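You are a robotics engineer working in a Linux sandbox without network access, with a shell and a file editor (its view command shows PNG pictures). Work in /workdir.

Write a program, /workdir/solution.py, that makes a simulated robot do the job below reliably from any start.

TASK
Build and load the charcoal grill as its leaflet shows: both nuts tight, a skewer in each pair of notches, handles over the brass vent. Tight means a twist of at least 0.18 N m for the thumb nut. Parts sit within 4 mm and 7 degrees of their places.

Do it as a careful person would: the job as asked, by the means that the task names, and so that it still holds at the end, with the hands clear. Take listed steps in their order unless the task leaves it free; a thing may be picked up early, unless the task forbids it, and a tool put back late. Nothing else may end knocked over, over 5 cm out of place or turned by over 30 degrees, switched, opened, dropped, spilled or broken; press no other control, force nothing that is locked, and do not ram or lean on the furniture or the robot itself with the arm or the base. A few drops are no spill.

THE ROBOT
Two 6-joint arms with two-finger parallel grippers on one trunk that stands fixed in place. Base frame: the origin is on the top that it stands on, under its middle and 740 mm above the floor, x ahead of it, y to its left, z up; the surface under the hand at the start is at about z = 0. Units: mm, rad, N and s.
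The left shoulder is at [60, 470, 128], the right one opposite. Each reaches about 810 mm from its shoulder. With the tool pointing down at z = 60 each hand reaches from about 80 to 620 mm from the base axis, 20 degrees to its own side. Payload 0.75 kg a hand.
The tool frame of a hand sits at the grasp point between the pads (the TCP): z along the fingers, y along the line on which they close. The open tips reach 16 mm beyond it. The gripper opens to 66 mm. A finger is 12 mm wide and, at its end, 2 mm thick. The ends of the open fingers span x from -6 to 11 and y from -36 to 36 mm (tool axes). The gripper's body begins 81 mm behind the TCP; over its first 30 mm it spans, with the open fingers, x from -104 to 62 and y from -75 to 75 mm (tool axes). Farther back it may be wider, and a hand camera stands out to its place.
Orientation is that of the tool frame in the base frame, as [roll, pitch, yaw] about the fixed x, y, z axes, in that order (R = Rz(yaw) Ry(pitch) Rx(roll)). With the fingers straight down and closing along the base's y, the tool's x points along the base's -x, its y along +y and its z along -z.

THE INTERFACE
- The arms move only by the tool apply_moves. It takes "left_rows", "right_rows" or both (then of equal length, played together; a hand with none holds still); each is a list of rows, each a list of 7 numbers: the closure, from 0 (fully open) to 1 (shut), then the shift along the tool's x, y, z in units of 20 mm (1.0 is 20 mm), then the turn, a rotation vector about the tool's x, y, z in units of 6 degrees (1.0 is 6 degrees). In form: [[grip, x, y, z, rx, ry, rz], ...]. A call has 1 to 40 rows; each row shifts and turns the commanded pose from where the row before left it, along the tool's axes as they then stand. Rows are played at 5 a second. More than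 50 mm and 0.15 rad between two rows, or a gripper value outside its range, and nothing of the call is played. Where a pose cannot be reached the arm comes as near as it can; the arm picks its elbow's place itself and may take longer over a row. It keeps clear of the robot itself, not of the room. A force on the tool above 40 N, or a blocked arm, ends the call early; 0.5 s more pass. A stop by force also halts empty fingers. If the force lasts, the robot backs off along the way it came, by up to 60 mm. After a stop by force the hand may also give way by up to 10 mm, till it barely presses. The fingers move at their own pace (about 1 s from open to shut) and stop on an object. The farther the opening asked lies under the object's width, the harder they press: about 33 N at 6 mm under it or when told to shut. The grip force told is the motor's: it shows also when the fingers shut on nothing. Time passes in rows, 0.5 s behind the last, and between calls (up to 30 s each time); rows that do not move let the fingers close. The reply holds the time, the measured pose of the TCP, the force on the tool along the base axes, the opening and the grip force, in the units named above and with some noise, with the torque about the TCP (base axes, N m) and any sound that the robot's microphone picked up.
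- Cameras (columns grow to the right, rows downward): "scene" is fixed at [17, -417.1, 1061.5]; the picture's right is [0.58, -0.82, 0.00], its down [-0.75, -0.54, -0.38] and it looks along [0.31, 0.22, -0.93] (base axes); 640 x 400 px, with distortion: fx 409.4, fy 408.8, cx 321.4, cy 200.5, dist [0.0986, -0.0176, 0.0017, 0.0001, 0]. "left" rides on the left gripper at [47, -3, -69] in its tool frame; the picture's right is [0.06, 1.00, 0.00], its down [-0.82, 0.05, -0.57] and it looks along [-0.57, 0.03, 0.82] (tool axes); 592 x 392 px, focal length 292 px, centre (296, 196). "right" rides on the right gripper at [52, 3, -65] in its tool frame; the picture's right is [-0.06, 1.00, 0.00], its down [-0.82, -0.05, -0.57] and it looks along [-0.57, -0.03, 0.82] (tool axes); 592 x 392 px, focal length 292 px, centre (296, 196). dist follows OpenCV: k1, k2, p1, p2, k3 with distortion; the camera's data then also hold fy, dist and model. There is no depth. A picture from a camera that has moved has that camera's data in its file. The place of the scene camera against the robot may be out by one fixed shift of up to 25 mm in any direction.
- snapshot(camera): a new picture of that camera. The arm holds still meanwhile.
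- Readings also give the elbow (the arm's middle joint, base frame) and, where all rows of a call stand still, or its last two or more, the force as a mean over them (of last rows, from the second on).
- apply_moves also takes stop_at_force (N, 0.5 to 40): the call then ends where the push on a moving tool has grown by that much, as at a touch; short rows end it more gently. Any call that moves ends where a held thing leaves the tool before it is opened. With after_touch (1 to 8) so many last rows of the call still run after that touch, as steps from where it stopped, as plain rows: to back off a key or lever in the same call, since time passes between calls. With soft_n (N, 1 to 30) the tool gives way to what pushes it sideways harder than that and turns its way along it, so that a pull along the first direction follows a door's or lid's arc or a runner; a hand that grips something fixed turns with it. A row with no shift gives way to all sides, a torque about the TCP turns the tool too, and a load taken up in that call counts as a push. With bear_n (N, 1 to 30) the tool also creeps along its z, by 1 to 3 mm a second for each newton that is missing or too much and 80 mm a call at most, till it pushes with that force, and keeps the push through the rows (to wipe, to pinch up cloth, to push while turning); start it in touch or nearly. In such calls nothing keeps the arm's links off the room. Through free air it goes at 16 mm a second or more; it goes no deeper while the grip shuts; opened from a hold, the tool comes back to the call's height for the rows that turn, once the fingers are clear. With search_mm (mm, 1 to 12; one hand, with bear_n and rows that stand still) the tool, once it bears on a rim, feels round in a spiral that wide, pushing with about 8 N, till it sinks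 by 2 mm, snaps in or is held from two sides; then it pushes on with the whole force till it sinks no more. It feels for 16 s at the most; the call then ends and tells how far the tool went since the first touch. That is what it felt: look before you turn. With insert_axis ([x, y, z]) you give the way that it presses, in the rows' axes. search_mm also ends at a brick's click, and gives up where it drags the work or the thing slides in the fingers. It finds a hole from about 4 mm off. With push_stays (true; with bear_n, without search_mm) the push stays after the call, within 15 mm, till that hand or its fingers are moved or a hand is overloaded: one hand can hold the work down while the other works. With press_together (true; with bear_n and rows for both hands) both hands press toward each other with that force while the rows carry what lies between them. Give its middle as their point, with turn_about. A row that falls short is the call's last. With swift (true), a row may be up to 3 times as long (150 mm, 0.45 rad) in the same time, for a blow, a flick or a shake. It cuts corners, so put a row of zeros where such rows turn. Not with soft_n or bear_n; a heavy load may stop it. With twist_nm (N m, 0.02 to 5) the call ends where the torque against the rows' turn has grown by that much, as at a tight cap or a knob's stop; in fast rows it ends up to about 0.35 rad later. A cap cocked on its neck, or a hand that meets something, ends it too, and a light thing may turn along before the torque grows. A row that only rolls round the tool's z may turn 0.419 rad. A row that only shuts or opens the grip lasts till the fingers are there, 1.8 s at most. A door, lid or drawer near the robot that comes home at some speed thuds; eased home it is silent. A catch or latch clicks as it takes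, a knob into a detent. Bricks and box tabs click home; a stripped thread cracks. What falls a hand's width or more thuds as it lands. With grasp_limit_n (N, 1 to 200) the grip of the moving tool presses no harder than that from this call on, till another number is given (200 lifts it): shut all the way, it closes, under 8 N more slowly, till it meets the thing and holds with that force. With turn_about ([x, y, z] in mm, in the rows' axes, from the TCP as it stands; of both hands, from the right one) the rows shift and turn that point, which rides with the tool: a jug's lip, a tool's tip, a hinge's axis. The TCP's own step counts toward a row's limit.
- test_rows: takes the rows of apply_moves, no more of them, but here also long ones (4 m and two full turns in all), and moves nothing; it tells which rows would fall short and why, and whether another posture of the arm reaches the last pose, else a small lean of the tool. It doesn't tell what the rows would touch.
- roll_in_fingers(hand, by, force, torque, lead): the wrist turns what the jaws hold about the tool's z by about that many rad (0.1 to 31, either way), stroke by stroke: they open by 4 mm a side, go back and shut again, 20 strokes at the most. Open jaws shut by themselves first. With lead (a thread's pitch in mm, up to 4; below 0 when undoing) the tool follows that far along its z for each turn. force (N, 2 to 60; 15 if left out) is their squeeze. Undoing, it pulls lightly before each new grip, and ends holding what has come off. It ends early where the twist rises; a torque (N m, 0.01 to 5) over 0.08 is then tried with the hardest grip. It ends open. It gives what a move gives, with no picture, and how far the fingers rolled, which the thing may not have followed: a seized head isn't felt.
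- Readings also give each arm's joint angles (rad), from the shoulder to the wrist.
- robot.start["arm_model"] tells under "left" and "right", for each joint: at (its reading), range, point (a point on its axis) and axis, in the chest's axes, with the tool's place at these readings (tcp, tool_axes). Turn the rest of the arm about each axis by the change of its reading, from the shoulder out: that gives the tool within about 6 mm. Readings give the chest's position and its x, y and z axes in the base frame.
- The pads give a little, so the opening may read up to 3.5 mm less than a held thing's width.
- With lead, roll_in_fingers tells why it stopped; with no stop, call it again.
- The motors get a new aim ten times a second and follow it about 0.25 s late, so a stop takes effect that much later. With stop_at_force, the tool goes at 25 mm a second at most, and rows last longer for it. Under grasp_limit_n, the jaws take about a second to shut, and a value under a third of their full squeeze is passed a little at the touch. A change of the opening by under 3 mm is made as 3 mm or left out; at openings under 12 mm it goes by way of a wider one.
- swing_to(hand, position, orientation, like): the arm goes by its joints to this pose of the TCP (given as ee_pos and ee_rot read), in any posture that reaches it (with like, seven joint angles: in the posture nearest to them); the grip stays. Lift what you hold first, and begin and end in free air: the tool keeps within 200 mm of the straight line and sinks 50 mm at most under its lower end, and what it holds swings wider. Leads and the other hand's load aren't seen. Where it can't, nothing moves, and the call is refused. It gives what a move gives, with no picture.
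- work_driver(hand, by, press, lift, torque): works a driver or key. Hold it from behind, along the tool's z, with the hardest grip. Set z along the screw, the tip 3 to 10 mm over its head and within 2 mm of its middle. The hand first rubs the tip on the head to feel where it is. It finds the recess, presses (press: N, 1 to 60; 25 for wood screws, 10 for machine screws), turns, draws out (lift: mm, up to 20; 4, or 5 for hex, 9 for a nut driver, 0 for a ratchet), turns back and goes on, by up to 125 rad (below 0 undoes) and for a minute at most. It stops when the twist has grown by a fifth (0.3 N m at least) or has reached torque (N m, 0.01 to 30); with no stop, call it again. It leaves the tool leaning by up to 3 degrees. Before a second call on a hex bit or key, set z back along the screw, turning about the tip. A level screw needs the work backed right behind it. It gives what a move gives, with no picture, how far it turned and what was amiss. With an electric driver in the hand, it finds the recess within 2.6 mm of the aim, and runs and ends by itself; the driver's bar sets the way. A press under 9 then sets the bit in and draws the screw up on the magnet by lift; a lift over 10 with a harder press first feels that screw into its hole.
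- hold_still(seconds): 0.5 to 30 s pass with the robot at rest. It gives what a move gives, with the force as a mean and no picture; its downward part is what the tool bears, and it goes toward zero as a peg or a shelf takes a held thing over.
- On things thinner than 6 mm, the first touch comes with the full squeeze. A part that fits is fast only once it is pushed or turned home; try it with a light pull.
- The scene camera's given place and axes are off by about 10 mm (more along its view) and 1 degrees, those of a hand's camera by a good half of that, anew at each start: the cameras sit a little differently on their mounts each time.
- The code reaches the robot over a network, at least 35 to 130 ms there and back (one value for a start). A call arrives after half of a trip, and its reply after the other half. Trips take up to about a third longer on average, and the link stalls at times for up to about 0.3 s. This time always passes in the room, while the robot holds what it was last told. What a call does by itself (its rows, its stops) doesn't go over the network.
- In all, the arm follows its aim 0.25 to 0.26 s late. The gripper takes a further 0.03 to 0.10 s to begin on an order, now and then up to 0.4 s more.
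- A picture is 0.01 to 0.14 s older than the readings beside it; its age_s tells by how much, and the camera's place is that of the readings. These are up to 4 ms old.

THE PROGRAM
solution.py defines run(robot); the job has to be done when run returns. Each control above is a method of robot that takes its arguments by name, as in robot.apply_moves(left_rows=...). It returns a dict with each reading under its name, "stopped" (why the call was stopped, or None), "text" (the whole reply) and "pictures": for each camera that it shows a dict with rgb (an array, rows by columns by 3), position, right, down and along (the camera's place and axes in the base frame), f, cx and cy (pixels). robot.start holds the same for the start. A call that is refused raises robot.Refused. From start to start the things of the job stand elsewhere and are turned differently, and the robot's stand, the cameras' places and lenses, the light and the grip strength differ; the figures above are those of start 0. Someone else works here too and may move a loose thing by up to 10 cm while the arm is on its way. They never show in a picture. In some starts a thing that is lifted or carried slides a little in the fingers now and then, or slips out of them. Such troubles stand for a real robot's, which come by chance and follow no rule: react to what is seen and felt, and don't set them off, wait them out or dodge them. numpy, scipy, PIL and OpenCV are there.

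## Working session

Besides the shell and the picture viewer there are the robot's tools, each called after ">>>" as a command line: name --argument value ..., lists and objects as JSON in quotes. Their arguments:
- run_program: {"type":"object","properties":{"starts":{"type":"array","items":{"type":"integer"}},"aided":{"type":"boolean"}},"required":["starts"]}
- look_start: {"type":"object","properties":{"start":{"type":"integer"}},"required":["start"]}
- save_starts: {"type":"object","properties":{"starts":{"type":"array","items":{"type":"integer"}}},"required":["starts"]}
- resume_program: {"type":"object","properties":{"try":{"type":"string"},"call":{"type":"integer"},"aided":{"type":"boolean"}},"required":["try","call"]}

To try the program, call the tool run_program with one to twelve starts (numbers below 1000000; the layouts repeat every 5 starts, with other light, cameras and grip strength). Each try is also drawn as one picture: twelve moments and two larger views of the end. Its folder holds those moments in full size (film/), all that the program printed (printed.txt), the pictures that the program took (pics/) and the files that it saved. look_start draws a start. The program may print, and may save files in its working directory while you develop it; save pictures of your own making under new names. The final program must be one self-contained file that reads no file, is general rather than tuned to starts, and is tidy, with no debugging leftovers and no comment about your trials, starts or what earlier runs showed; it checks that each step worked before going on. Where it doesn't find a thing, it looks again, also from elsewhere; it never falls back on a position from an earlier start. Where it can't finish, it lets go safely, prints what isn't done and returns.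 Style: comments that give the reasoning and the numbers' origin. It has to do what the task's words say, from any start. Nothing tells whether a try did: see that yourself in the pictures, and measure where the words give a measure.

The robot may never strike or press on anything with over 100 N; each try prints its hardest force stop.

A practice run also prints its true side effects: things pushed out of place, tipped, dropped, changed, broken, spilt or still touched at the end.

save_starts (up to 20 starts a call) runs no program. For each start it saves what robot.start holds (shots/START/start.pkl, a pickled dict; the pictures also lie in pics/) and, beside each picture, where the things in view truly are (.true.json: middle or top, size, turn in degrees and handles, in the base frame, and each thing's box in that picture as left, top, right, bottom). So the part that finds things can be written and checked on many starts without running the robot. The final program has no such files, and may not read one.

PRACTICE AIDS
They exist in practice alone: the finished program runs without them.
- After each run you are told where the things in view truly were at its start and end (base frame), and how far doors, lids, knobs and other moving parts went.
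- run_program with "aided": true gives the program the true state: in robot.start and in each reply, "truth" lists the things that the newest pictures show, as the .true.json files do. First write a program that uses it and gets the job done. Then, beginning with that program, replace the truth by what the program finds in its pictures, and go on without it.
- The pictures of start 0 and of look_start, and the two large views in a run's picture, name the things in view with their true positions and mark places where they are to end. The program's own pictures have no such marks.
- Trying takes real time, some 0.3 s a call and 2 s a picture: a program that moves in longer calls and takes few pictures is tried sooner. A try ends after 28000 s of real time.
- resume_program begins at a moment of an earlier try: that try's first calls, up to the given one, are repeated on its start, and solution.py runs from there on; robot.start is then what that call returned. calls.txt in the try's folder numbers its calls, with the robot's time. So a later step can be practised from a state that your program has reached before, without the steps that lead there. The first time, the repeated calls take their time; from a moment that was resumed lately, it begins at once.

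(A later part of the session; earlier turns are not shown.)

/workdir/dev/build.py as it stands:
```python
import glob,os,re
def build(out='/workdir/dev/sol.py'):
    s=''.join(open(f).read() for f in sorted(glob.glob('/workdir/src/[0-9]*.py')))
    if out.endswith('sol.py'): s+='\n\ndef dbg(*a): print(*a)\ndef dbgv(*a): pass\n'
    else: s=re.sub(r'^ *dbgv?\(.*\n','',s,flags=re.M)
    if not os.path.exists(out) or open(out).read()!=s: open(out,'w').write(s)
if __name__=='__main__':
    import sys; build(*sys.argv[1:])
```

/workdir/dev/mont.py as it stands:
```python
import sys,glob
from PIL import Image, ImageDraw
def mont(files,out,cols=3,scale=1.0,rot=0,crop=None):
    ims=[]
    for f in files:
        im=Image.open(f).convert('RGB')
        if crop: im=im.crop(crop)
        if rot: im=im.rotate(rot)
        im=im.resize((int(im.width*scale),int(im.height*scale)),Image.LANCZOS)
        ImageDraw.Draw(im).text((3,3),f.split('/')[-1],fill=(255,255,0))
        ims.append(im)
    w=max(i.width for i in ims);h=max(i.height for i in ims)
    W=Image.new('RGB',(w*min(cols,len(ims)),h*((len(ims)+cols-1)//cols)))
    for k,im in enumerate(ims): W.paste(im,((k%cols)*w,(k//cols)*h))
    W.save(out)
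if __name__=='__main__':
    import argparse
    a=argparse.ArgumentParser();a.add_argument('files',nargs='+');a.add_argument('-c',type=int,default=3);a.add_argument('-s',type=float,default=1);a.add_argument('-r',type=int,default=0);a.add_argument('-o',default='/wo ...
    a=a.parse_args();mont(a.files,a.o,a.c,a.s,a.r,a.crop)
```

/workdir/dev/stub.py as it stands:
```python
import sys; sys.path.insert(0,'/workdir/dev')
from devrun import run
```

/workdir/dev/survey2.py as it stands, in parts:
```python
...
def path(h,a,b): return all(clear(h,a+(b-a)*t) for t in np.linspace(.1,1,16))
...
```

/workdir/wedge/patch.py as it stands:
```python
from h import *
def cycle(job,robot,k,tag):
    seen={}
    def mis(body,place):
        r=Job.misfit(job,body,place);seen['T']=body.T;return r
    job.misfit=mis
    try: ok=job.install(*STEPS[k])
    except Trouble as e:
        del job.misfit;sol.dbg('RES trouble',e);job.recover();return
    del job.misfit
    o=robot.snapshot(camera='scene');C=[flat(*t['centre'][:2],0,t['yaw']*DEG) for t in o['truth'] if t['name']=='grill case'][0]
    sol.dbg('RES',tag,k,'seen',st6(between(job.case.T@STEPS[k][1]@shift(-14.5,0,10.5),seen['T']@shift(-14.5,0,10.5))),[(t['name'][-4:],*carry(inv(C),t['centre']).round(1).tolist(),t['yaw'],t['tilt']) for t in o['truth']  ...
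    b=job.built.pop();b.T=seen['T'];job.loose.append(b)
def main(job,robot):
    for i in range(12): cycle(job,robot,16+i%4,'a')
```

>>> run_program --starts '[110,111,112,113,114,115,116,117,118,119,123,124]'

```text
start 110: the program ran to its end; ended at 2071 s after 999 calls; force stops 0; side effects: none; picture: runs/084_start110/film.png
truly, at the start (base frame, mm): grill case middle [248.0, -140.0, 53.0], turned -90.0 degrees; long firebrick middle [273.0, 31.0, 39.0], turned 4.0 degrees; long firebrick middle [275.0, 89.0, 39.0], turned -18.0 degrees; long firebrick middle [412.0, 37.0, 39.0], turned -14.0 degrees; long firebrick middle [407.0, 101.0, 39.0], turned -6.0 degrees; short firebrick middle [211.0, 144.0, 39.0], turned 6.0 degrees; short firebrick middle [367.0, 154.0, 39.0], turned -2.0 degrees; fire grate middle [491.0, -469.0, 9.0], turned -76.0 degrees; charcoal log middle [483.0, -41.0, 13.0], turned 0.0 degrees; charcoal log middle [383.0, -89.0, 13.0], turned -1.0 degrees; charcoal log middle [482.0, -241.0, 13.0], turned 0.0 degrees; brick clamp middle [262.0, 220.0, 14.0], turned -80.0 degrees; brick clamp middle [425.0, 244.0, 14.0], turned -118.0 degrees; skewer rest middle [339.0, -194.0, 10.0], turned -91.0 degrees; skewer rest middle [437.0, -115.0, 10.0], turned -94.0 degrees; tuna skewer middle [254.0, -392.0, 15.0], turned -65.0 degrees
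truly, at the end (base frame, mm): grill case middle [247.0, -139.0, 53.0], turned -90.0 degrees; long firebrick middle [300.0, -194.0, 55.0], turned 89.0 degrees; long firebrick middle [301.0, -86.0, 55.0], turned -91.0 degrees; long firebrick middle [194.0, -193.0, 55.0], turned -91.0 degrees; long firebrick middle [195.0, -85.0, 55.0], turned -90.0 degrees; short firebrick middle [247.0, -237.0, 55.0], turned 180.0 degrees; short firebrick middle [248.0, -41.0, 55.0], turned 0.0 degrees; fire grate middle [248.0, -140.0, 49.0], turned -90.0 degrees; charcoal log middle [248.0, -139.0, 60.0], turned 90.0 degrees; charcoal log middle [246.0, -194.0, 60.0], turned -89.0 degrees; charcoal log middle [248.0, -85.0, 60.0], turned -90.0 degrees; brick clamp middle [247.0, -249.0, 95.0], turned -90.0 degrees; brick clamp middle [249.0, -31.0, 95.0], turned 90.0 degrees; skewer rest middle [302.0, -141.0, 107.0], turned -91.0 degrees; skewer rest middle [194.0, -140.0, 107.0], turned -91.0 degrees; tuna skewer middle [235.0, -77.0, 110.0], turned -90.0 degrees
The grill is built and loaded.

start 111: the program ran to its end; ended at 2198 s after 1037 calls; force stops 0; side effects: none; picture: runs/084_start111/film.png
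truly, at the start (base frame, mm): grill case middle [286.0, -145.0, 53.0], turned -78.0 degrees; long firebrick middle [182.0, 18.0, 39.0], turned 6.0 degrees; long firebrick middle [187.0, 81.0, 39.0], turned -29.0 degrees; long firebrick middle [460.0, 85.0, 39.0], turned -5.0 degrees; long firebrick middle [365.0, 133.0, 39.0], turned 1.0 degrees; short firebrick middle [159.0, 186.0, 39.0], turned 18.0 degrees; short firebrick middle [437.0, 221.0, 39.0], turned -21.0 degrees; fire grate middle [527.0, -400.0, 9.0], turned -82.0 degrees; charcoal log middle [496.0, 6.0, 13.0], turned 5.0 degrees; charcoal log middle [504.0, -94.0, 13.0], turned 5.0 degrees; charcoal log middle [515.0, -245.0, 13.0], turned 20.0 degrees; brick clamp middle [172.0, 288.0, 14.0], turned -65.0 degrees; brick clamp middle [382.0, 326.0, 14.0], turned -87.0 degrees; skewer rest middle [401.0, -82.0, 10.0], turned -79.0 degrees; skewer rest middle [458.0, -57.0, 10.0], turned -88.0 degrees; tuna skewer middle [350.0, -379.0, 15.0], turned -85.0 degrees
truly, at the end (base frame, mm): grill case middle [285.0, -146.0, 53.0], turned -78.0 degrees; long firebrick middle [348.0, -188.0, 55.0], turned 103.0 degrees; long firebrick middle [325.0, -82.0, 55.0], turned -78.0 degrees; long firebrick middle [221.0, -104.0, 55.0], turned -78.0 degrees; long firebrick middle [244.0, -210.0, 55.0], turned 102.0 degrees; short firebrick middle [306.0, -242.0, 55.0], turned 12.0 degrees; short firebrick middle [265.0, -50.0, 55.0], turned -168.0 degrees; fire grate middle [286.0, -148.0, 49.0], turned -78.0 degrees; charcoal log middle [286.0, -147.0, 60.0], turned -78.0 degrees; charcoal log middle [274.0, -95.0, 60.0], turned -78.0 degrees; charcoal log middle [298.0, -202.0, 60.0], turned -78.0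 degrees; brick clamp middle [308.0, -253.0, 95.0], turned -78.0 degrees; brick clamp middle [261.0, -40.0, 95.0], turned 102.0 degrees; skewer rest middle [338.0, -136.0, 107.0], turned -77.0 degrees; skewer rest middle [232.0, -159.0, 107.0], turned -78.0 degrees; tuna skewer middle [257.0, -89.0, 110.0], turned -78.0 degrees
The grill is built and loaded.

start 112: the program ran to its end; ended at 2543 s after 1192 calls; force stops 0; side effects: none; picture: runs/084_start112/film.png
truly, at the start (base frame, mm): grill case middle [270.0, -140.0, 53.0], turned -98.0 degrees; long firebrick middle [256.0, 42.0, 39.0], turned 2.0 degrees; long firebrick middle [233.0, 103.0, 39.0], turned -13.0 degrees; long firebrick middle [447.0, 47.0, 39.0], turned 1.0 degrees; long firebrick middle [407.0, 100.0, 39.0], turned -6.0 degrees; short firebrick middle [231.0, 154.0, 39.0], turned -11.0 degrees; short firebrick middle [346.0, 173.0, 39.0], turned -23.0 degrees; fire grate middle [459.0, -471.0, 9.0], turned -86.0 degrees; charcoal log middle [497.0, -20.0, 13.0], turned 13.0 degrees; charcoal log middle [484.0, -152.0, 13.0], turned 9.0 degrees; charcoal log middle [489.0, -242.0, 13.0], turned -12.0 degrees; brick clamp middle [194.0, 246.0, 14.0], turned -117.0 degrees; brick clamp middle [589.0, 129.0, 14.0], turned -58.0 degrees; skewer rest middle [382.0, -158.0, 10.0], turned -97.0 degrees; skewer rest middle [438.0, -165.0, 10.0], turned -90.0 degrees; tuna skewer middle [276.0, -363.0, 15.0], turned -89.0 degrees
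truly, at the end (base frame, mm): grill case middle [270.0, -139.0, 53.0], turned -98.0 degrees; long firebrick middle [315.0, -200.0, 55.0], turned 83.0 degrees; long firebrick middle [330.0, -93.0, 55.0], turned -98.0 degrees; long firebrick middle [210.0, -186.0, 55.0], turned 83.0 degrees; long firebrick middle [225.0, -79.0, 55.0], turned -97.0 degrees; short firebrick middle [258.0, -236.0, 55.0], turned 172.0 degrees; fire grate middle [269.0, -140.0, 49.0], turned -98.0 degrees; charcoal log middle [271.0, -140.0, 60.0], turned 83.0 degrees; charcoal log middle [277.0, -86.0, 60.0], turned -98.0 degrees; charcoal log middle [263.0, -194.0, 60.0], turned -97.0 degrees; brick clamp middle [256.0, -247.0, 95.0], turned -97.0 degrees; brick clamp middle [285.0, -30.0, 95.0], turned 82.0 degrees; skewer rest middle [325.0, -145.0, 107.0], turned -98.0 degrees; skewer rest middle [217.0, -132.0, 107.0], turned -97.0 degrees; tuna skewer middle [265.0, -74.0, 110.0], turned -97.0 degrees; tuna skewer middle [259.0, -116.0, 110.0], turned -97.0 degrees
Trouble: the log does not lie right in the fingers.
Trouble: the nut does not sit in its place.
The grill is built and loaded.

start 113: the program ran to its end; ended at 2008 s after 961 calls; force stops 0; side effects: none; picture: runs/084_start113/film.png
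truly, at the start (base frame, mm): grill case middle [259.0, -138.0, 53.0], turned -72.0 degrees; long firebrick middle [181.0, 43.0, 39.0], turned -3.0 degrees; long firebrick middle [207.0, 135.0, 39.0], turned -1.0 degrees; long firebrick middle [419.0, 71.0, 39.0], turned 5.0 degrees; long firebrick middle [367.0, 128.0, 39.0], turned 7.0 degrees; short firebrick middle [281.0, 189.0, 39.0], turned -3.0 degrees; short firebrick middle [393.0, 193.0, 39.0], turned 5.0 degrees; fire grate middle [533.0, -399.0, 9.0], turned -97.0 degrees; charcoal log middle [492.0, -8.0, 13.0], turned 1.0 degrees; charcoal log middle [495.0, -95.0, 13.0], turned 5.0 degrees; charcoal log middle [507.0, -181.0, 13.0], turned 9.0 degrees; brick clamp middle [273.0, 251.0, 14.0], turned -81.0 degrees; brick clamp middle [457.0, 278.0, 14.0], turned -108.0 degrees; skewer rest middle [382.0, -73.0, 10.0], turned -85.0 degrees; skewer rest middle [448.0, -96.0, 10.0], turned -80.0 degrees; tuna skewer middle [347.0, -354.0, 15.0], turned -101.0 degrees
truly, at the end (base frame, mm): grill case middle [259.0, -138.0, 53.0], turned -72.0 degrees; long firebrick middle [326.0, -172.0, 55.0], turned -72.0 degrees; long firebrick middle [293.0, -70.0, 55.0], turned 108.0 degrees; long firebrick middle [225.0, -206.0, 55.0], turned 108.0 degrees; long firebrick middle [192.0, -103.0, 55.0], turned 108.0 degrees; short firebrick middle [290.0, -231.0, 55.0], turned -162.0 degrees; short firebrick middle [229.0, -45.0, 55.0], turned 18.0 degrees; fire grate middle [259.0, -138.0, 49.0], turned 109.0 degrees; charcoal log middle [258.0, -138.0, 60.0], turned -72.0 degrees; charcoal log middle [241.0, -87.0, 60.0], turned -72.0 degrees; charcoal log middle [276.0, -189.0, 60.0], turned -72.0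 degrees; brick clamp middle [293.0, -242.0, 95.0], turned -72.0 degrees; brick clamp middle [226.0, -34.0, 95.0], turned 108.0 degrees; skewer rest middle [310.0, -122.0, 107.0], turned -72.0 degrees; skewer rest middle [208.0, -156.0, 107.0], turned -72.0 degrees; tuna skewer middle [225.0, -85.0, 110.0], turned -72.0 degrees
The grill is built and loaded.

start 114: the program ran to its end; ended at 2290 s after 1062 calls; force stops 0; side effects: none; picture: runs/084_start114/film.png
truly, at the start (base frame, mm): grill case middle [271.0, -159.0, 53.0], turned -98.0 degrees; long firebrick middle [287.0, 47.0, 39.0], turned -21.0 degrees; long firebrick middle [170.0, 137.0, 39.0], turned -10.0 degrees; long firebrick middle [423.0, 56.0, 39.0], turned 1.0 degrees; long firebrick middle [419.0, 111.0, 39.0], turned -6.0 degrees; short firebrick middle [306.0, 122.0, 39.0], turned -12.0 degrees; short firebrick middle [483.0, 150.0, 39.0], turned -2.0 degrees; fire grate middle [509.0, -459.0, 9.0], turned -58.0 degrees; charcoal log middle [491.0, -27.0, 13.0], turned 10.0 degrees; charcoal log middle [492.0, -137.0, 13.0], turned -2.0 degrees; charcoal log middle [486.0, -267.0, 13.0], turned -9.0 degrees; brick clamp middle [306.0, 261.0, 14.0], turned -108.0 degrees; brick clamp middle [522.0, 247.0, 14.0], turned -108.0 degrees; skewer rest middle [399.0, -93.0, 10.0], turned -89.0 degrees; skewer rest middle [440.0, -94.0, 10.0], turned -91.0 degrees; tuna skewer middle [299.0, -405.0, 15.0], turned -92.0 degrees
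truly, at the end (base frame, mm): grill case middle [271.0, -159.0, 53.0], turned -98.0 degrees; long firebrick middle [316.0, -220.0, 55.0], turned -98.0 degrees; long firebrick middle [331.0, -113.0, 55.0], turned -98.0 degrees; long firebrick middle [211.0, -205.0, 55.0], turned 82.0 degrees; long firebrick middle [226.0, -98.0, 55.0], turned -98.0 degrees; short firebrick middle [258.0, -256.0, 55.0], turned 172.0 degrees; short firebrick middle [286.0, -63.0, 55.0], turned 172.0 degrees; fire grate middle [271.0, -159.0, 49.0], turned 82.0 degrees; charcoal log middle [272.0, -159.0, 60.0], turned 81.0 degrees; charcoal log middle [280.0, -105.0, 60.0], turned -98.0 degrees; charcoal log middle [264.0, -213.0, 60.0], turned -99.0 degrees; brick clamp middle [256.0, -267.0, 95.0], turned -98.0 degrees; brick clamp middle [287.0, -51.0, 95.0], turned 82.0 degrees; skewer rest middle [326.0, -165.0, 107.0], turned -98.0 degrees; skewer rest middle [218.0, -152.0, 107.0], turned -98.0 degrees; tuna skewer middle [266.0, -94.0, 110.0], turned -98.0 degrees
Trouble: the long brick meets something on its way in.
Trouble: a clamp was not where it had been.
The grill is built and loaded.

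start 115: the program ran to its end; ended at 2013 s after 975 calls; force stops 0; side effects: none; picture: runs/084_start115/film.png
truly, at the start (base frame, mm): grill case middle [248.0, -140.0, 53.0], turned -90.0 degrees; long firebrick middle [273.0, 31.0, 39.0], turned 4.0 degrees; long firebrick middle [275.0, 89.0, 39.0], turned -18.0 degrees; long firebrick middle [412.0, 37.0, 39.0], turned -14.0 degrees; long firebrick middle [407.0, 101.0, 39.0], turned -6.0 degrees; short firebrick middle [211.0, 144.0, 39.0], turned 6.0 degrees; short firebrick middle [367.0, 154.0, 39.0], turned -2.0 degrees; fire grate middle [491.0, -469.0, 9.0], turned -76.0 degrees; charcoal log middle [483.0, -41.0, 13.0], turned 0.0 degrees; charcoal log middle [383.0, -89.0, 13.0], turned -1.0 degrees; charcoal log middle [482.0, -241.0, 13.0], turned 0.0 degrees; brick clamp middle [262.0, 220.0, 14.0], turned -80.0 degrees; brick clamp middle [425.0, 244.0, 14.0], turned -118.0 degrees; skewer rest middle [339.0, -194.0, 10.0], turned -91.0 degrees; skewer rest middle [437.0, -115.0, 10.0], turned -94.0 degrees; tuna skewer middle [254.0, -392.0, 15.0], turned -65.0 degrees
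truly, at the end (base frame, mm): grill case middle [248.0, -140.0, 53.0], turned -90.0 degrees; long firebrick middle [301.0, -194.0, 55.0], turned 90.0 degrees; long firebrick middle [301.0, -86.0, 55.0], turned -90.0 degrees; long firebrick middle [195.0, -194.0, 55.0], turned -90.0 degrees; long firebrick middle [195.0, -85.0, 55.0], turned -90.0 degrees; short firebrick middle [247.0, -237.0, 55.0], turned -180.0 degrees; fire grate middle [248.0, -140.0, 49.0], turned -89.0 degrees; charcoal log middle [247.0, -140.0, 60.0], turned -89.0 degrees; charcoal log middle [248.0, -194.0, 60.0], turned -89.0 degrees; charcoal log middle [248.0, -85.0, 60.0], turned -90.0 degrees; brick clamp middle [247.0, -248.0, 95.0], turned -90.0 degrees; brick clamp middle [248.0, -29.0, 95.0], turned 90.0 degrees; skewer rest middle [302.0, -140.0, 107.0], turned 90.0 degrees; skewer rest middle [194.0, -139.0, 107.0], turned -90.0 degrees; tuna skewer middle [233.0, -76.0, 110.0], turned -90.0 degrees; tuna skewer middle [233.0, -118.0, 110.0], turned -90.0 degrees
The grill is built and loaded.

start 116: the program ran to its end; ended at 1984 s after 995 calls; force stops 0; side effects: none; picture: runs/084_start116/film.png
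truly, at the start (base frame, mm): grill case middle [286.0, -145.0, 53.0], turned -78.0 degrees; long firebrick middle [182.0, 18.0, 39.0], turned 6.0 degrees; long firebrick middle [187.0, 81.0, 39.0], turned -29.0 degrees; long firebrick middle [460.0, 85.0, 39.0], turned -5.0 degrees; long firebrick middle [365.0, 133.0, 39.0], turned 1.0 degrees; short firebrick middle [159.0, 186.0, 39.0], turned 18.0 degrees; short firebrick middle [437.0, 221.0, 39.0], turned -21.0 degrees; fire grate middle [527.0, -399.0, 9.0], turned -82.0 degrees; charcoal log middle [496.0, 6.0, 13.0], turned 5.0 degrees; charcoal log middle [504.0, -94.0, 13.0], turned 5.0 degrees; charcoal log middle [515.0, -245.0, 13.0], turned 20.0 degrees; brick clamp middle [172.0, 288.0, 14.0], turned -65.0 degrees; brick clamp middle [382.0, 326.0, 14.0], turned -87.0 degrees; skewer rest middle [401.0, -82.0, 10.0], turned -79.0 degrees; skewer rest middle [458.0, -57.0, 10.0], turned -88.0 degrees; tuna skewer middle [350.0, -379.0, 15.0], turned -85.0 degrees
truly, at the end (base frame, mm): grill case middle [286.0, -145.0, 53.0], turned -78.0 degrees; long firebrick middle [327.0, -81.0, 55.0], turned -78.0 degrees; long firebrick middle [223.0, -103.0, 55.0], turned -78.0 degrees; long firebrick middle [245.0, -209.0, 55.0], turned 102.0 degrees; short firebrick middle [266.0, -50.0, 55.0], turned -168.0 degrees; fire grate middle [286.0, -146.0, 49.0], turned -78.0 degrees; brick clamp middle [308.0, -252.0, 95.0], turned -78.0 degrees; brick clamp middle [263.0, -38.0, 95.0], turned 102.0 degrees; skewer rest middle [339.0, -135.0, 107.0], turned -78.0 degrees; skewer rest middle [233.0, -156.0, 107.0], turned -78.0 degrees; tuna skewer middle [259.0, -86.0, 110.0], turned -79.0 degrees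; tuna skewer middle [267.0, -128.0, 110.0], turned -79.0 degrees; tuna skewer middle [274.0, -169.0, 110.0], turned -79.0 degrees; tuna skewer middle [283.0, -210.0, 110.0], turned -79.0 degrees; thumb nut middle [311.0, -268.0, 105.0], turned 30.0 degrees; thumb nut middle [260.0, -23.0, 105.0], turned -118.0 degrees
Trouble: a clamp was not where it had been.
Trouble: a clamp was not where it had been.
Trouble: the right arm can't reach there.
The grill is built and loaded.

start 117: the program ran to its end; ended at 2258 s after 1097 calls; force stops 0; side effects: none; picture: runs/084_start117/film.png
truly, at the start (base frame, mm): grill case middle [270.0, -140.0, 53.0], turned -98.0 degrees; long firebrick middle [256.0, 42.0, 39.0], turned 2.0 degrees; long firebrick middle [233.0, 103.0, 39.0], turned -13.0 degrees; long firebrick middle [447.0, 46.0, 39.0], turned 1.0 degrees; long firebrick middle [407.0, 100.0, 39.0], turned -6.0 degrees; short firebrick middle [231.0, 153.0, 39.0], turned -11.0 degrees; short firebrick middle [346.0, 173.0, 39.0], turned -23.0 degrees; fire grate middle [459.0, -471.0, 9.0], turned -86.0 degrees; charcoal log middle [497.0, -20.0, 13.0], turned 13.0 degrees; charcoal log middle [484.0, -153.0, 13.0], turned 9.0 degrees; charcoal log middle [489.0, -242.0, 13.0], turned -12.0 degrees; brick clamp middle [194.0, 246.0, 14.0], turned -117.0 degrees; brick clamp middle [589.0, 129.0, 14.0], turned -58.0 degrees; skewer rest middle [382.0, -159.0, 10.0], turned -97.0 degrees; skewer rest middle [437.0, -166.0, 10.0], turned -90.0 degrees; tuna skewer middle [276.0, -363.0, 15.0], turned -89.0 degrees
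truly, at the end (base frame, mm): grill case middle [270.0, -140.0, 53.0], turned -98.0 degrees; long firebrick middle [330.0, -93.0, 55.0], turned -98.0 degrees; long firebrick middle [210.0, -186.0, 55.0], turned 82.0 degrees; long firebrick middle [224.0, -79.0, 55.0], turned 82.0 degrees; fire grate middle [270.0, -140.0, 49.0], turned -98.0 degrees; charcoal log middle [269.0, -139.0, 60.0], turned 82.0 degrees; charcoal log middle [277.0, -86.0, 60.0], turned -98.0 degrees; charcoal log middle [261.0, -194.0, 60.0], turned -98.0 degrees; brick clamp middle [255.0, -248.0, 95.0], turned -98.0 degrees; brick clamp middle [285.0, -31.0, 95.0], turned 82.0 degrees; skewer rest middle [323.0, -147.0, 107.0], turned -98.0 degrees; skewer rest middle [216.0, -132.0, 107.0], turned -98.0 degrees; tuna skewer middle [263.0, -75.0, 110.0], turned -98.0 degrees; tuna skewer middle [258.0, -117.0, 110.0], turned -98.0 degrees; tuna skewer middle [247.0, -200.0, 110.0], turned -98.0 degrees; tuna skewer middle [252.0, -160.0, 110.0], turned -98.0 degrees
Trouble: a long brick slipped out of the fingers.
Trouble: a long brick slipped out of the fingers.
Trouble: a long brick slipped out of the fingers.
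Trouble: a log was not where it had been.
Trouble: a rest slipped out of the fingers.
Trouble: a skewer slipped out of the fingers.
The grill is built and loaded.

start 118: the program ran to its end; ended at 1990 s after 965 calls; force stops 0; side effects: none; picture: runs/084_start118/film.png
truly, at the start (base frame, mm): grill case middle [259.0, -138.0, 53.0], turned -72.0 degrees; long firebrick middle [181.0, 43.0, 39.0], turned -3.0 degrees; long firebrick middle [207.0, 135.0, 39.0], turned -1.0 degrees; long firebrick middle [419.0, 71.0, 39.0], turned 5.0 degrees; long firebrick middle [367.0, 128.0, 39.0], turned 7.0 degrees; short firebrick middle [281.0, 189.0, 39.0], turned -3.0 degrees; short firebrick middle [393.0, 193.0, 39.0], turned 5.0 degrees; fire grate middle [533.0, -399.0, 9.0], turned -97.0 degrees; charcoal log middle [491.0, -8.0, 13.0], turned 1.0 degrees; charcoal log middle [494.0, -96.0, 13.0], turned 5.0 degrees; charcoal log middle [507.0, -181.0, 13.0], turned 9.0 degrees; brick clamp middle [273.0, 251.0, 14.0], turned -81.0 degrees; brick clamp middle [457.0, 278.0, 14.0], turned -108.0 degrees; skewer rest middle [382.0, -73.0, 10.0], turned -85.0 degrees; skewer rest middle [448.0, -97.0, 10.0], turned -80.0 degrees; tuna skewer middle [347.0, -354.0, 15.0], turned -101.0 degrees
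truly, at the end (base frame, mm): grill case middle [259.0, -138.0, 53.0], turned -72.0 degrees; long firebrick middle [327.0, -173.0, 55.0], turned -72.0 degrees; long firebrick middle [293.0, -70.0, 55.0], turned -72.0 degrees; long firebrick middle [225.0, -206.0, 55.0], turned 108.0 degrees; long firebrick middle [192.0, -103.0, 55.0], turned 108.0 degrees; short firebrick middle [290.0, -231.0, 55.0], turned -162.0 degrees; short firebrick middle [229.0, -45.0, 55.0], turned 19.0 degrees; fire grate middle [259.0, -138.0, 49.0], turned 108.0 degrees; charcoal log middle [259.0, -139.0, 60.0], turned 108.0 degrees; charcoal log middle [242.0, -86.0, 60.0], turned -72.0 degrees; charcoal log middle [276.0, -189.0, 60.0], turned -73.0 degrees; brick clamp middle [293.0, -242.0, 96.0], turned -72.0 degrees; brick clamp middle [225.0, -34.0, 95.0], turned 108.0 degrees; skewer rest middle [311.0, -122.0, 107.0], turned -72.0 degrees; skewer rest middle [209.0, -155.0, 107.0], turned -72.0 degrees; tuna skewer middle [226.0, -84.0, 110.0], turned -72.0 degrees
The grill is built and loaded.

start 119: the program ran to its end; ended at 2146 s after 1034 calls; force stops 0; side effects: none; picture: runs/084_start119/film.png
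truly, at the start (base frame, mm): grill case middle [271.0, -159.0, 53.0], turned -98.0 degrees; long firebrick middle [287.0, 47.0, 39.0], turned -21.0 degrees; long firebrick middle [170.0, 137.0, 39.0], turned -10.0 degrees; long firebrick middle [423.0, 56.0, 39.0], turned 1.0 degrees; long firebrick middle [419.0, 111.0, 39.0], turned -6.0 degrees; short firebrick middle [306.0, 122.0, 39.0], turned -12.0 degrees; short firebrick middle [483.0, 150.0, 39.0], turned -2.0 degrees; fire grate middle [509.0, -459.0, 9.0], turned -58.0 degrees; charcoal log middle [491.0, -27.0, 13.0], turned 10.0 degrees; charcoal log middle [492.0, -137.0, 13.0], turned -2.0 degrees; charcoal log middle [486.0, -267.0, 13.0], turned -9.0 degrees; brick clamp middle [306.0, 261.0, 14.0], turned -108.0 degrees; brick clamp middle [522.0, 247.0, 14.0], turned -108.0 degrees; skewer rest middle [399.0, -93.0, 10.0], turned -89.0 degrees; skewer rest middle [440.0, -94.0, 10.0], turned -91.0 degrees; tuna skewer middle [299.0, -405.0, 15.0], turned -92.0 degrees
truly, at the end (base frame, mm): grill case middle [271.0, -159.0, 53.0], turned -98.0 degrees; long firebrick middle [316.0, -220.0, 55.0], turned -98.0 degrees; long firebrick middle [331.0, -113.0, 55.0], turned -98.0 degrees; long firebrick middle [210.0, -205.0, 55.0], turned 82.0 degrees; long firebrick middle [226.0, -98.0, 55.0], turned -98.0 degrees; short firebrick middle [285.0, -63.0, 55.0], turned 172.0 degrees; fire grate middle [271.0, -160.0, 49.0], turned 82.0 degrees; charcoal log middle [270.0, -159.0, 60.0], turned 81.0 degrees; charcoal log middle [279.0, -105.0, 60.0], turned -98.0 degrees; charcoal log middle [263.0, -214.0, 60.0], turned -98.0 degrees; brick clamp middle [255.0, -267.0, 95.0], turned -98.0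 degrees; brick clamp middle [287.0, -51.0, 95.0], turned 82.0 degrees; skewer rest middle [325.0, -167.0, 107.0], turned -98.0 degrees; skewer rest middle [218.0, -150.0, 107.0], turned -98.0 degrees; tuna skewer middle [265.0, -94.0, 110.0], turned -99.0 degrees; tuna skewer middle [259.0, -137.0, 110.0], turned -98.0 degrees
Trouble: a clamp was not where it had been.
Trouble: a clamp was not where it had been.
The grill is built and loaded.

start 123: the program ran to its end; ended at 2010 s after 993 calls; force stops 0; side effects: none; picture: runs/084_start123/film.png
truly, at the start (base frame, mm): grill case middle [259.0, -138.0, 53.0], turned -72.0 degrees; long firebrick middle [181.0, 43.0, 39.0], turned -3.0 degrees; long firebrick middle [207.0, 135.0, 39.0], turned -1.0 degrees; long firebrick middle [419.0, 71.0, 39.0], turned 5.0 degrees; long firebrick middle [367.0, 128.0, 39.0], turned 7.0 degrees; short firebrick middle [281.0, 189.0, 39.0], turned -3.0 degrees; short firebrick middle [393.0, 193.0, 39.0], turned 5.0 degrees; fire grate middle [533.0, -399.0, 9.0], turned -97.0 degrees; charcoal log middle [492.0, -8.0, 13.0], turned 1.0 degrees; charcoal log middle [495.0, -95.0, 13.0], turned 5.0 degrees; charcoal log middle [507.0, -181.0, 13.0], turned 9.0 degrees; brick clamp middle [273.0, 251.0, 14.0], turned -81.0 degrees; brick clamp middle [457.0, 278.0, 14.0], turned -108.0 degrees; skewer rest middle [382.0, -73.0, 10.0], turned -85.0 degrees; skewer rest middle [448.0, -96.0, 10.0], turned -80.0 degrees; tuna skewer middle [347.0, -354.0, 15.0], turned -101.0 degrees
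truly, at the end (base frame, mm): grill case middle [259.0, -138.0, 53.0], turned -72.0 degrees; long firebrick middle [326.0, -173.0, 55.0], turned -71.0 degrees; long firebrick middle [293.0, -70.0, 55.0], turned -72.0 degrees; long firebrick middle [225.0, -206.0, 55.0], turned 108.0 degrees; long firebrick middle [192.0, -103.0, 55.0], turned 108.0 degrees; short firebrick middle [290.0, -231.0, 55.0], turned -162.0 degrees; short firebrick middle [228.0, -45.0, 55.0], turned 18.0 degrees; fire grate middle [259.0, -139.0, 49.0], turned 108.0 degrees; charcoal log middle [260.0, -138.0, 60.0], turned 108.0 degrees; charcoal log middle [242.0, -87.0, 60.0], turned -71.0 degrees; charcoal log middle [276.0, -191.0, 60.0], turned -71.0 degrees; brick clamp middle [294.0, -242.0, 95.0], turned -72.0 degrees; brick clamp middle [225.0, -33.0, 95.0], turned 108.0 degrees; skewer rest middle [311.0, -122.0, 107.0], turned -72.0 degrees; skewer rest middle [208.0, -155.0, 107.0], turned -72.0 degrees; tuna skewer middle [225.0, -84.0, 110.0], turned -72.0 degrees
Trouble: a short brick slipped out of the fingers.
The grill is built and loaded.

start 124: the program ran to its end; ended at 3047 s after 1374 calls; force stops 0; side effects: none; picture: runs/084_start124/film.png
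truly, at the start (base frame, mm): grill case middle [271.0, -159.0, 53.0], turned -98.0 degrees; long firebrick middle [287.0, 47.0, 39.0], turned -21.0 degrees; long firebrick middle [170.0, 137.0, 39.0], turned -10.0 degrees; long firebrick middle [423.0, 56.0, 39.0], turned 1.0 degrees; long firebrick middle [419.0, 111.0, 39.0], turned -6.0 degrees; short firebrick middle [306.0, 122.0, 39.0], turned -12.0 degrees; short firebrick middle [483.0, 150.0, 39.0], turned -2.0 degrees; fire grate middle [509.0, -459.0, 9.0], turned -58.0 degrees; charcoal log middle [491.0, -27.0, 13.0], turned 10.0 degrees; charcoal log middle [492.0, -137.0, 13.0], turned -2.0 degrees; charcoal log middle [486.0, -267.0, 13.0], turned -9.0 degrees; brick clamp middle [306.0, 261.0, 14.0], turned -108.0 degrees; brick clamp middle [522.0, 247.0, 14.0], turned -108.0 degrees; skewer rest middle [399.0, -93.0, 10.0], turned -89.0 degrees; skewer rest middle [440.0, -94.0, 10.0], turned -91.0 degrees; tuna skewer middle [299.0, -405.0, 15.0], turned -92.0 degrees
truly, at the end (base frame, mm): grill case middle [271.0, -159.0, 53.0], turned -98.0 degrees; long firebrick middle [316.0, -220.0, 55.0], turned -98.0 degrees; long firebrick middle [331.0, -113.0, 55.0], turned -98.0 degrees; long firebrick middle [211.0, -205.0, 55.0], turned 82.0 degrees; long firebrick middle [227.0, -98.0, 55.0], turned -98.0 degrees; short firebrick middle [257.0, -256.0, 55.0], turned 172.0 degrees; short firebrick middle [286.0, -63.0, 55.0], turned -8.0 degrees; fire grate middle [270.0, -159.0, 49.0], turned 82.0 degrees; charcoal log middle [272.0, -159.0, 60.0], turned 83.0 degrees; charcoal log middle [278.0, -105.0, 60.0], turned -98.0 degrees; charcoal log middle [265.0, -213.0, 60.0], turned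 -99.0 degrees; brick clamp middle [255.0, -268.0, 95.0], turned -99.0 degrees; brick clamp middle [287.0, -50.0, 95.0], turned 82.0 degrees; skewer rest middle [325.0, -165.0, 107.0], turned -98.0 degrees; skewer rest middle [218.0, -150.0, 107.0], turned -98.0 degrees; tuna skewer middle [267.0, -94.0, 110.0], turned -99.0 degrees
Trouble: a short brick slipped out of the fingers.
Trouble: a short brick slipped out of the fingers.
Trouble: a short brick slipped out of the fingers.
Trouble: a grate was not where it had been.
Trouble: a clamp was not where it had been.
Trouble: a nut does not get tight.
The grill is built and loaded.
```

```bash
cd /workdir && cp solution.py dev/final_084.py && cat runs/084_start124/printed.txt | head -3 | cut -c1-200; for s in 110 112 124; do echo $s; grep -n roll_in runs/084_start$s/calls.txt | awk '{printf "%s ", $1}' | sed 's/:[0-9]*//g'; echo; grep hold_still runs/084_start$s/calls.txt | awk '{printf "%s ", $1}'; echo; done; awk '$1>=760 && $1<=1200{printf "%s", substr($4,1,2)=="ap"?".":substr($4,1,2)=="sn"?"S":substr($4,1,2)=="sw"?"w":substr($4,1,2)=="ro"?"R":"H"}' runs/084_start124/calls.txt
```

```text
Trouble: a short brick slipped out of the fingers.
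Trouble: a short brick slipped out of the fingers.
Trouble: a short brick slipped out of the fingers.
110
673 684 768 779 
995 997 
112
850 863 951 965 
453 462 718 720 1188 1190 
124
778 789 806 823 835 851 866 881 897 915 926 941 957 972 988 999 1014 1025 1045 1060 1071 1156 1168 
267 269 339 341 381 394 440 442 582 584 1028 1030 1370 1372 
..w...............R..S.w.w...R..S.w.w.........R..S.w.w.........R..S.w.w....R..S.w.w........R..S.w.w.......R..S.w.w.......R..S.w.w........R..S.w.w..........R..S.w.w...R..S.w.w.......R..S.w.w........R..S.w.w.......R..S.w.w........R..S.w.w...R..S.w.w.......R..S.w.w...R..H.H.S.w.w........R..S.w.w.......R..S.w.w...R..S.w.S.S.w.S.S...S.wS.S..S...S..w..................S..w...............S..w.........R..S.w.w....R..S.w.S.S.w.S.S......S.wS.S.....
```

```bash
cd /workdir && cp dev/stub.py solution.py && : > dev/patch.py; cat dev/sum.sh dev/nz.sh; python - <<'E'
import glob,os,json
F=sorted(glob.glob('/workdir/runs/084_start124/pics/*_right.png')+glob.glob('/workdir/runs/084_start124/pics/*_left.png'),key=lambda f:int(os.path.basename(f).split('_')[0]))[2:]
S=[int(l.split()[0]) for l in open('/workdir/runs/084_start124/calls.txt') if 'snapshot' in l]
import sys;sys.path.insert(0,'/workdir/dev')
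from mont import mont
P=[f for f,s in zip(F,S) if 735<s<1080]
print(len(P));mont(P[:3]+P[3::3][:6]+P[-3:],'/workdir/v/a.png',4,.65)
E
```

```text
#!/bin/bash
# sum.sh run...: troubles and placings
for r in "$@"; do echo == $r; grep -E "placed|TROUBLE|TRUTH|END|GAVE|Error| survey " /workdir/runs/$r/dbg.txt | sed -e 's/  */ /g' -e 's/\([0-9]\.[0-9][0-9]\)[0-9]*/\1/g' -e 's/\. / /g' -e 's/\.\]/]/g' -e 's/\[ /[/' -e 's/ \[(.*//' | awk -v all=${ALL:-0} '/placed/{s=$0; sub(/.*\[/,"",s); sub(/\]/,"",s); split(s,v," "); if(!all && v[1]^2+v[2]^2<2^2 && v[4]^2+v[5]^2+v[6]^2<4^2) next} {print}' | cut -c1-140; done
W=150 bash /workdir/dev/log.sh $1 | grep -v -e TRUTH -e ' check' -e ' hold' -e apply_moves| awk '/ z[012] /{printf "%s %s ", $3,$4; next} {print}'
24
```

View /workdir/v/a.png

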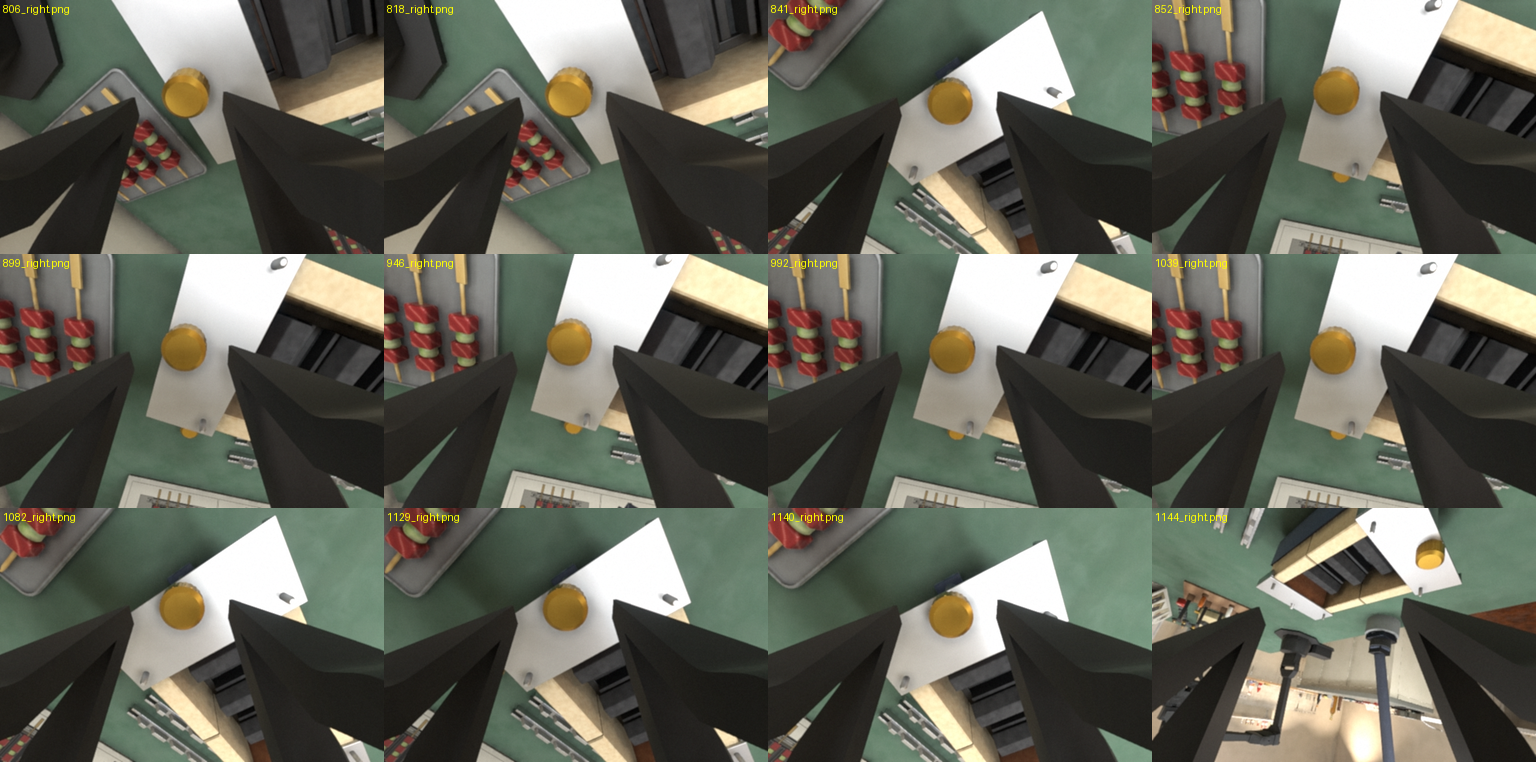

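```bash
cd /workdir && ls && wc -l src/*.py dev/final_084.py solution.py && cat solution.py && ls runs | tail -30 && python dev/build.py /tmp/chk.py && diff /tmp/chk.py dev/final_084.py && echo same
```

```text
dev
pics
runs
shots
solution.py
src
src_bak1
src_bak2
src_bak3
src_bak4
src_bak5
src_bak6
src_bak7
src_bak8
src_bak9
start0
v
wedge
   152 src/10_geo.py
   102 src/20_parts.py
    97 src/30_kin.py
   266 src/40_view.py
   270 src/50_find.py
   204 src/60_arm.py
   556 src/70_bench.py
   404 src/80_job.py
  2014 dev/final_084.py
     2 solution.py
  4067 total
import sys; sys.path.insert(0,'/workdir/dev')
from devrun import run
075_start69
076_start61
077_start61
078_start30
078_start74
079_start55
080_start100
080_start101
080_start102
080_start103
080_start104
080_start105
080_start106
080_start107
080_start108
080_start109
082_start55
083_start55
084_start110
084_start111
084_start112
084_start113
084_start114
084_start115
084_start116
084_start117
084_start118
084_start119
084_start123
084_start124
same
```

```bash
cd /workdir && cat dev/endpics.py && cat dev/devrun.py && cat dev/log.sh dev/sum.sh && ls runs/084_start124 && ls runs/084_start124/film
```

```text
"""The last two hand-camera pictures of each run, side by side."""
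import sys,glob,cv2,numpy as np,os
ims=[]
for r in sys.argv[2:]:
    F=sorted(glob.glob(f'/workdir/runs/{r}/pics/*_right.png'),key=lambda f:int(os.path.basename(f).split('_')[0]))
    for f in F[-int(sys.argv[1]):]:
        im=cv2.imread(f);cv2.putText(im,r,(5,20),0,.7,(0,255,255),2);ims.append(im)
c=3 if len(ims)>4 else 2;h,w=ims[0].shape[:2];W=np.zeros((h*((len(ims)+c-1)//c),w*c,3),np.uint8)
for k,i in enumerate(ims): W[k//c*h:k//c*h+h,k%c*w:k%c*w+w]=i
cv2.imwrite('/workdir/v/a.png',W)
"""Development harness: logs, draws and saves the state before each step."""
import sys; sys.path.insert(0,'/workdir/dev')
from h import *
import traceback,copy
import patch
class Tap:
    def __init__(s,robot): s.r=robot;s.start=robot.start;s.Refused=robot.Refused;s.n=0;s.t=0;s.seen=set();s.last=None;s.job=None;s.truth=[];s.told=[]
    def watch(s,o):
        s.truth=[t for t in o.get('truth') or [] if t['name'] in NAMES]
        pickle.dump((s.n,o.get('truth')),open('truth.pkl','ab'))
        if s.job is None or not s.job.built: return
        for t in s.truth:
            c=np.array(t['centre']);k=NAMES[t['name']]
            d=min([norm(carry(b.T,b.shape.centre)-c) for b in s.job.things if b.kind==k],default=999)
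            if d>9 and all(norm(c-p)>4 for p in s.told): s.told.append(c);sol.dbg('TRUTH differs',k,c,'yaw',t['yaw'],'tilt',t.get('tilt'),round(d))
    def __getattr__(s,n):
        f=getattr(s.r,n)
        def g(**kw):
            s.n+=1;o=f(**kw);s.t=o.get('time_s',s.t);s.last=o if n!='snapshot' else s.last
            ex=[l for l in o['text'].split('\n') if not l.startswith(('left','right','chest','time')) and n!='snapshot' and not(l in s.seen and 'so far' in l)]
            s.seen|=set(ex)
            if ex: sol.dbg('!!',n,ex)
            if n=='snapshot' and 'truth' in o: s.watch(o)
            return o
        return g
def setup(robot):
    np.set_printoptions(precision=1,legacy='1.25')
    robot=Tap(robot);f=open('dbg.txt','w');os.makedirs('v',exist_ok=True)
    def dbg(*a):
        if str(a[0])=='LAG': pickle.dump(a[1:],open('lag.pkl','ab'))
        else: print(f'{robot.n}',*a,file=f,flush=True)
    sol.dbg=dbg
    def dbgv(vs,things,tag0):
      for k,v in enumerate(vs if isinstance(vs,list) else [vs]):
        tag=tag0+(str(k) if isinstance(vs,list) else '')
        cv2.imwrite(f'v/{robot.n:04d}_{tag}.jpg',draw(v,things,1.25)[...,::-1],[cv2.IMWRITE_JPEG_QUALITY,80])
        pickle.dump(dict(T=v.T,q=v.q,err=v.calibration.errors,B=[(b.kind,b.T) for b in things],n=robot.n),open(f'v/{robot.n:04d}_{tag}.pkl','wb'))
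    sol.dbgv=dbgv
    return robot
def dump(job,robot,k):
    for a in (job.left,job.right): a.robot=None
    pickle.dump((job,k,robot.n),open(f'state{k}.pkl','wb'))
    for a in (job.left,job.right): a.robot=robot
def restore(robot):
    run,k=open('/workdir/dev/resume.txt').read().split()
    job,k,robot.n=pickle.load(open(f'/workdir/runs/{run}/state{k}.pkl','rb'))
    for a in (job.left,job.right): a.robot=robot
    for a in (job.left,job.right): a.__dict__.setdefault('at_ease',False)
    job.__dict__.setdefault('placed',None);job.__dict__.setdefault('lost_at',{})
    for b in job.things+job.room+job.own_body: b.shape=SHAPES[b.kind];b.pivot=np.eye(4)
    return job,int(str(k).split('_')[0])
def run(robot):
    robot=setup(robot);t0=time.time();cur=[0];log=sol.dbg
    def dbg(*a):
        if str(a[0])=='TROUBLE':
            log(*a[:2]);robot.snapshot(camera='scene');dump(a[2],robot,f'{cur[0]}_{robot.n}')
        else: log(*a)
    sol.dbg=dbg
    try:
        if hasattr(patch,'fresh'): return patch.fresh(Job(robot),robot)
        if robot.start.get('time_s',1)>0:
            job,k0=restore(robot);robot.job=job
            if hasattr(patch,'main'): return patch.main(job,robot)
            if '_' in open('/workdir/dev/resume.txt').read().split()[1]: job.attempt(job.recover)
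        else: job=Job(robot);k0=0;assert job.attempt(job.begin)
        robot.job=job
        for k,(kind,place) in list(enumerate(STEPS))[k0:getattr(patch,'LAST',20)]:
            cur[0]=k;dump(job,robot,k);sol.dbg('== STEP',k,kind,'t',robot.t,'real',round(time.time()-t0),'cpu',round(time.process_time()))
            if not job.attempt(job.install,kind,place): sol.dbg('GAVE UP',k);break
        job.attempt(job.withdraw);robot.snapshot(camera='scene');dump(job,robot,20);sol.dbg('== END t',robot.t,'real',round(time.time()-t0))
    except Exception: sol.dbg(traceback.format_exc())
#!/bin/bash
# usage: log.sh run [from] [to]  (no glide lines)
grep -v -e glide -e '^  *[~^]' -e '^    [a-z]' /workdir/runs/$1/dbg.txt | awk -v a=${2:-0} -v b=${3:-99999} '($1+0>=a && $1+0<=b) || $1+0==0' | sed -e 's/  */ /g' -e 's/\([0-9]\.[0-9][0-9]\)[0-9]*/\1/g' | cut -c1-${W:-200}
#!/bin/bash
# sum.sh run...: troubles and placings
for r in "$@"; do echo == $r; grep -E "placed|TROUBLE|TRUTH|END|GAVE|Error| survey " /workdir/runs/$r/dbg.txt | sed -e 's/  */ /g' -e 's/\([0-9]\.[0-9][0-9]\)[0-9]*/\1/g' -e 's/\. / /g' -e 's/\.\]/]/g' -e 's/\[ /[/' -e 's/ \[(.*//' | awk -v all=${ALL:-0} '/placed/{s=$0; sub(/.*\[/,"",s); sub(/\]/,"",s); split(s,v," "); if(!all && v[1]^2+v[2]^2<2^2 && v[4]^2+v[5]^2+v[6]^2<4^2) next} {print}' | cut -c1-140; done
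calls.txt
film
film.png
pics
printed.txt
solution.py
00_0s.png
01_63s.png
02_116s.png
03_284s.png
04_448s.png
05_702s.png
06_968s.png
07_1195s.png
08_1480s.png
09_2067s.png
10_2546s.png
11_3047s.png
```

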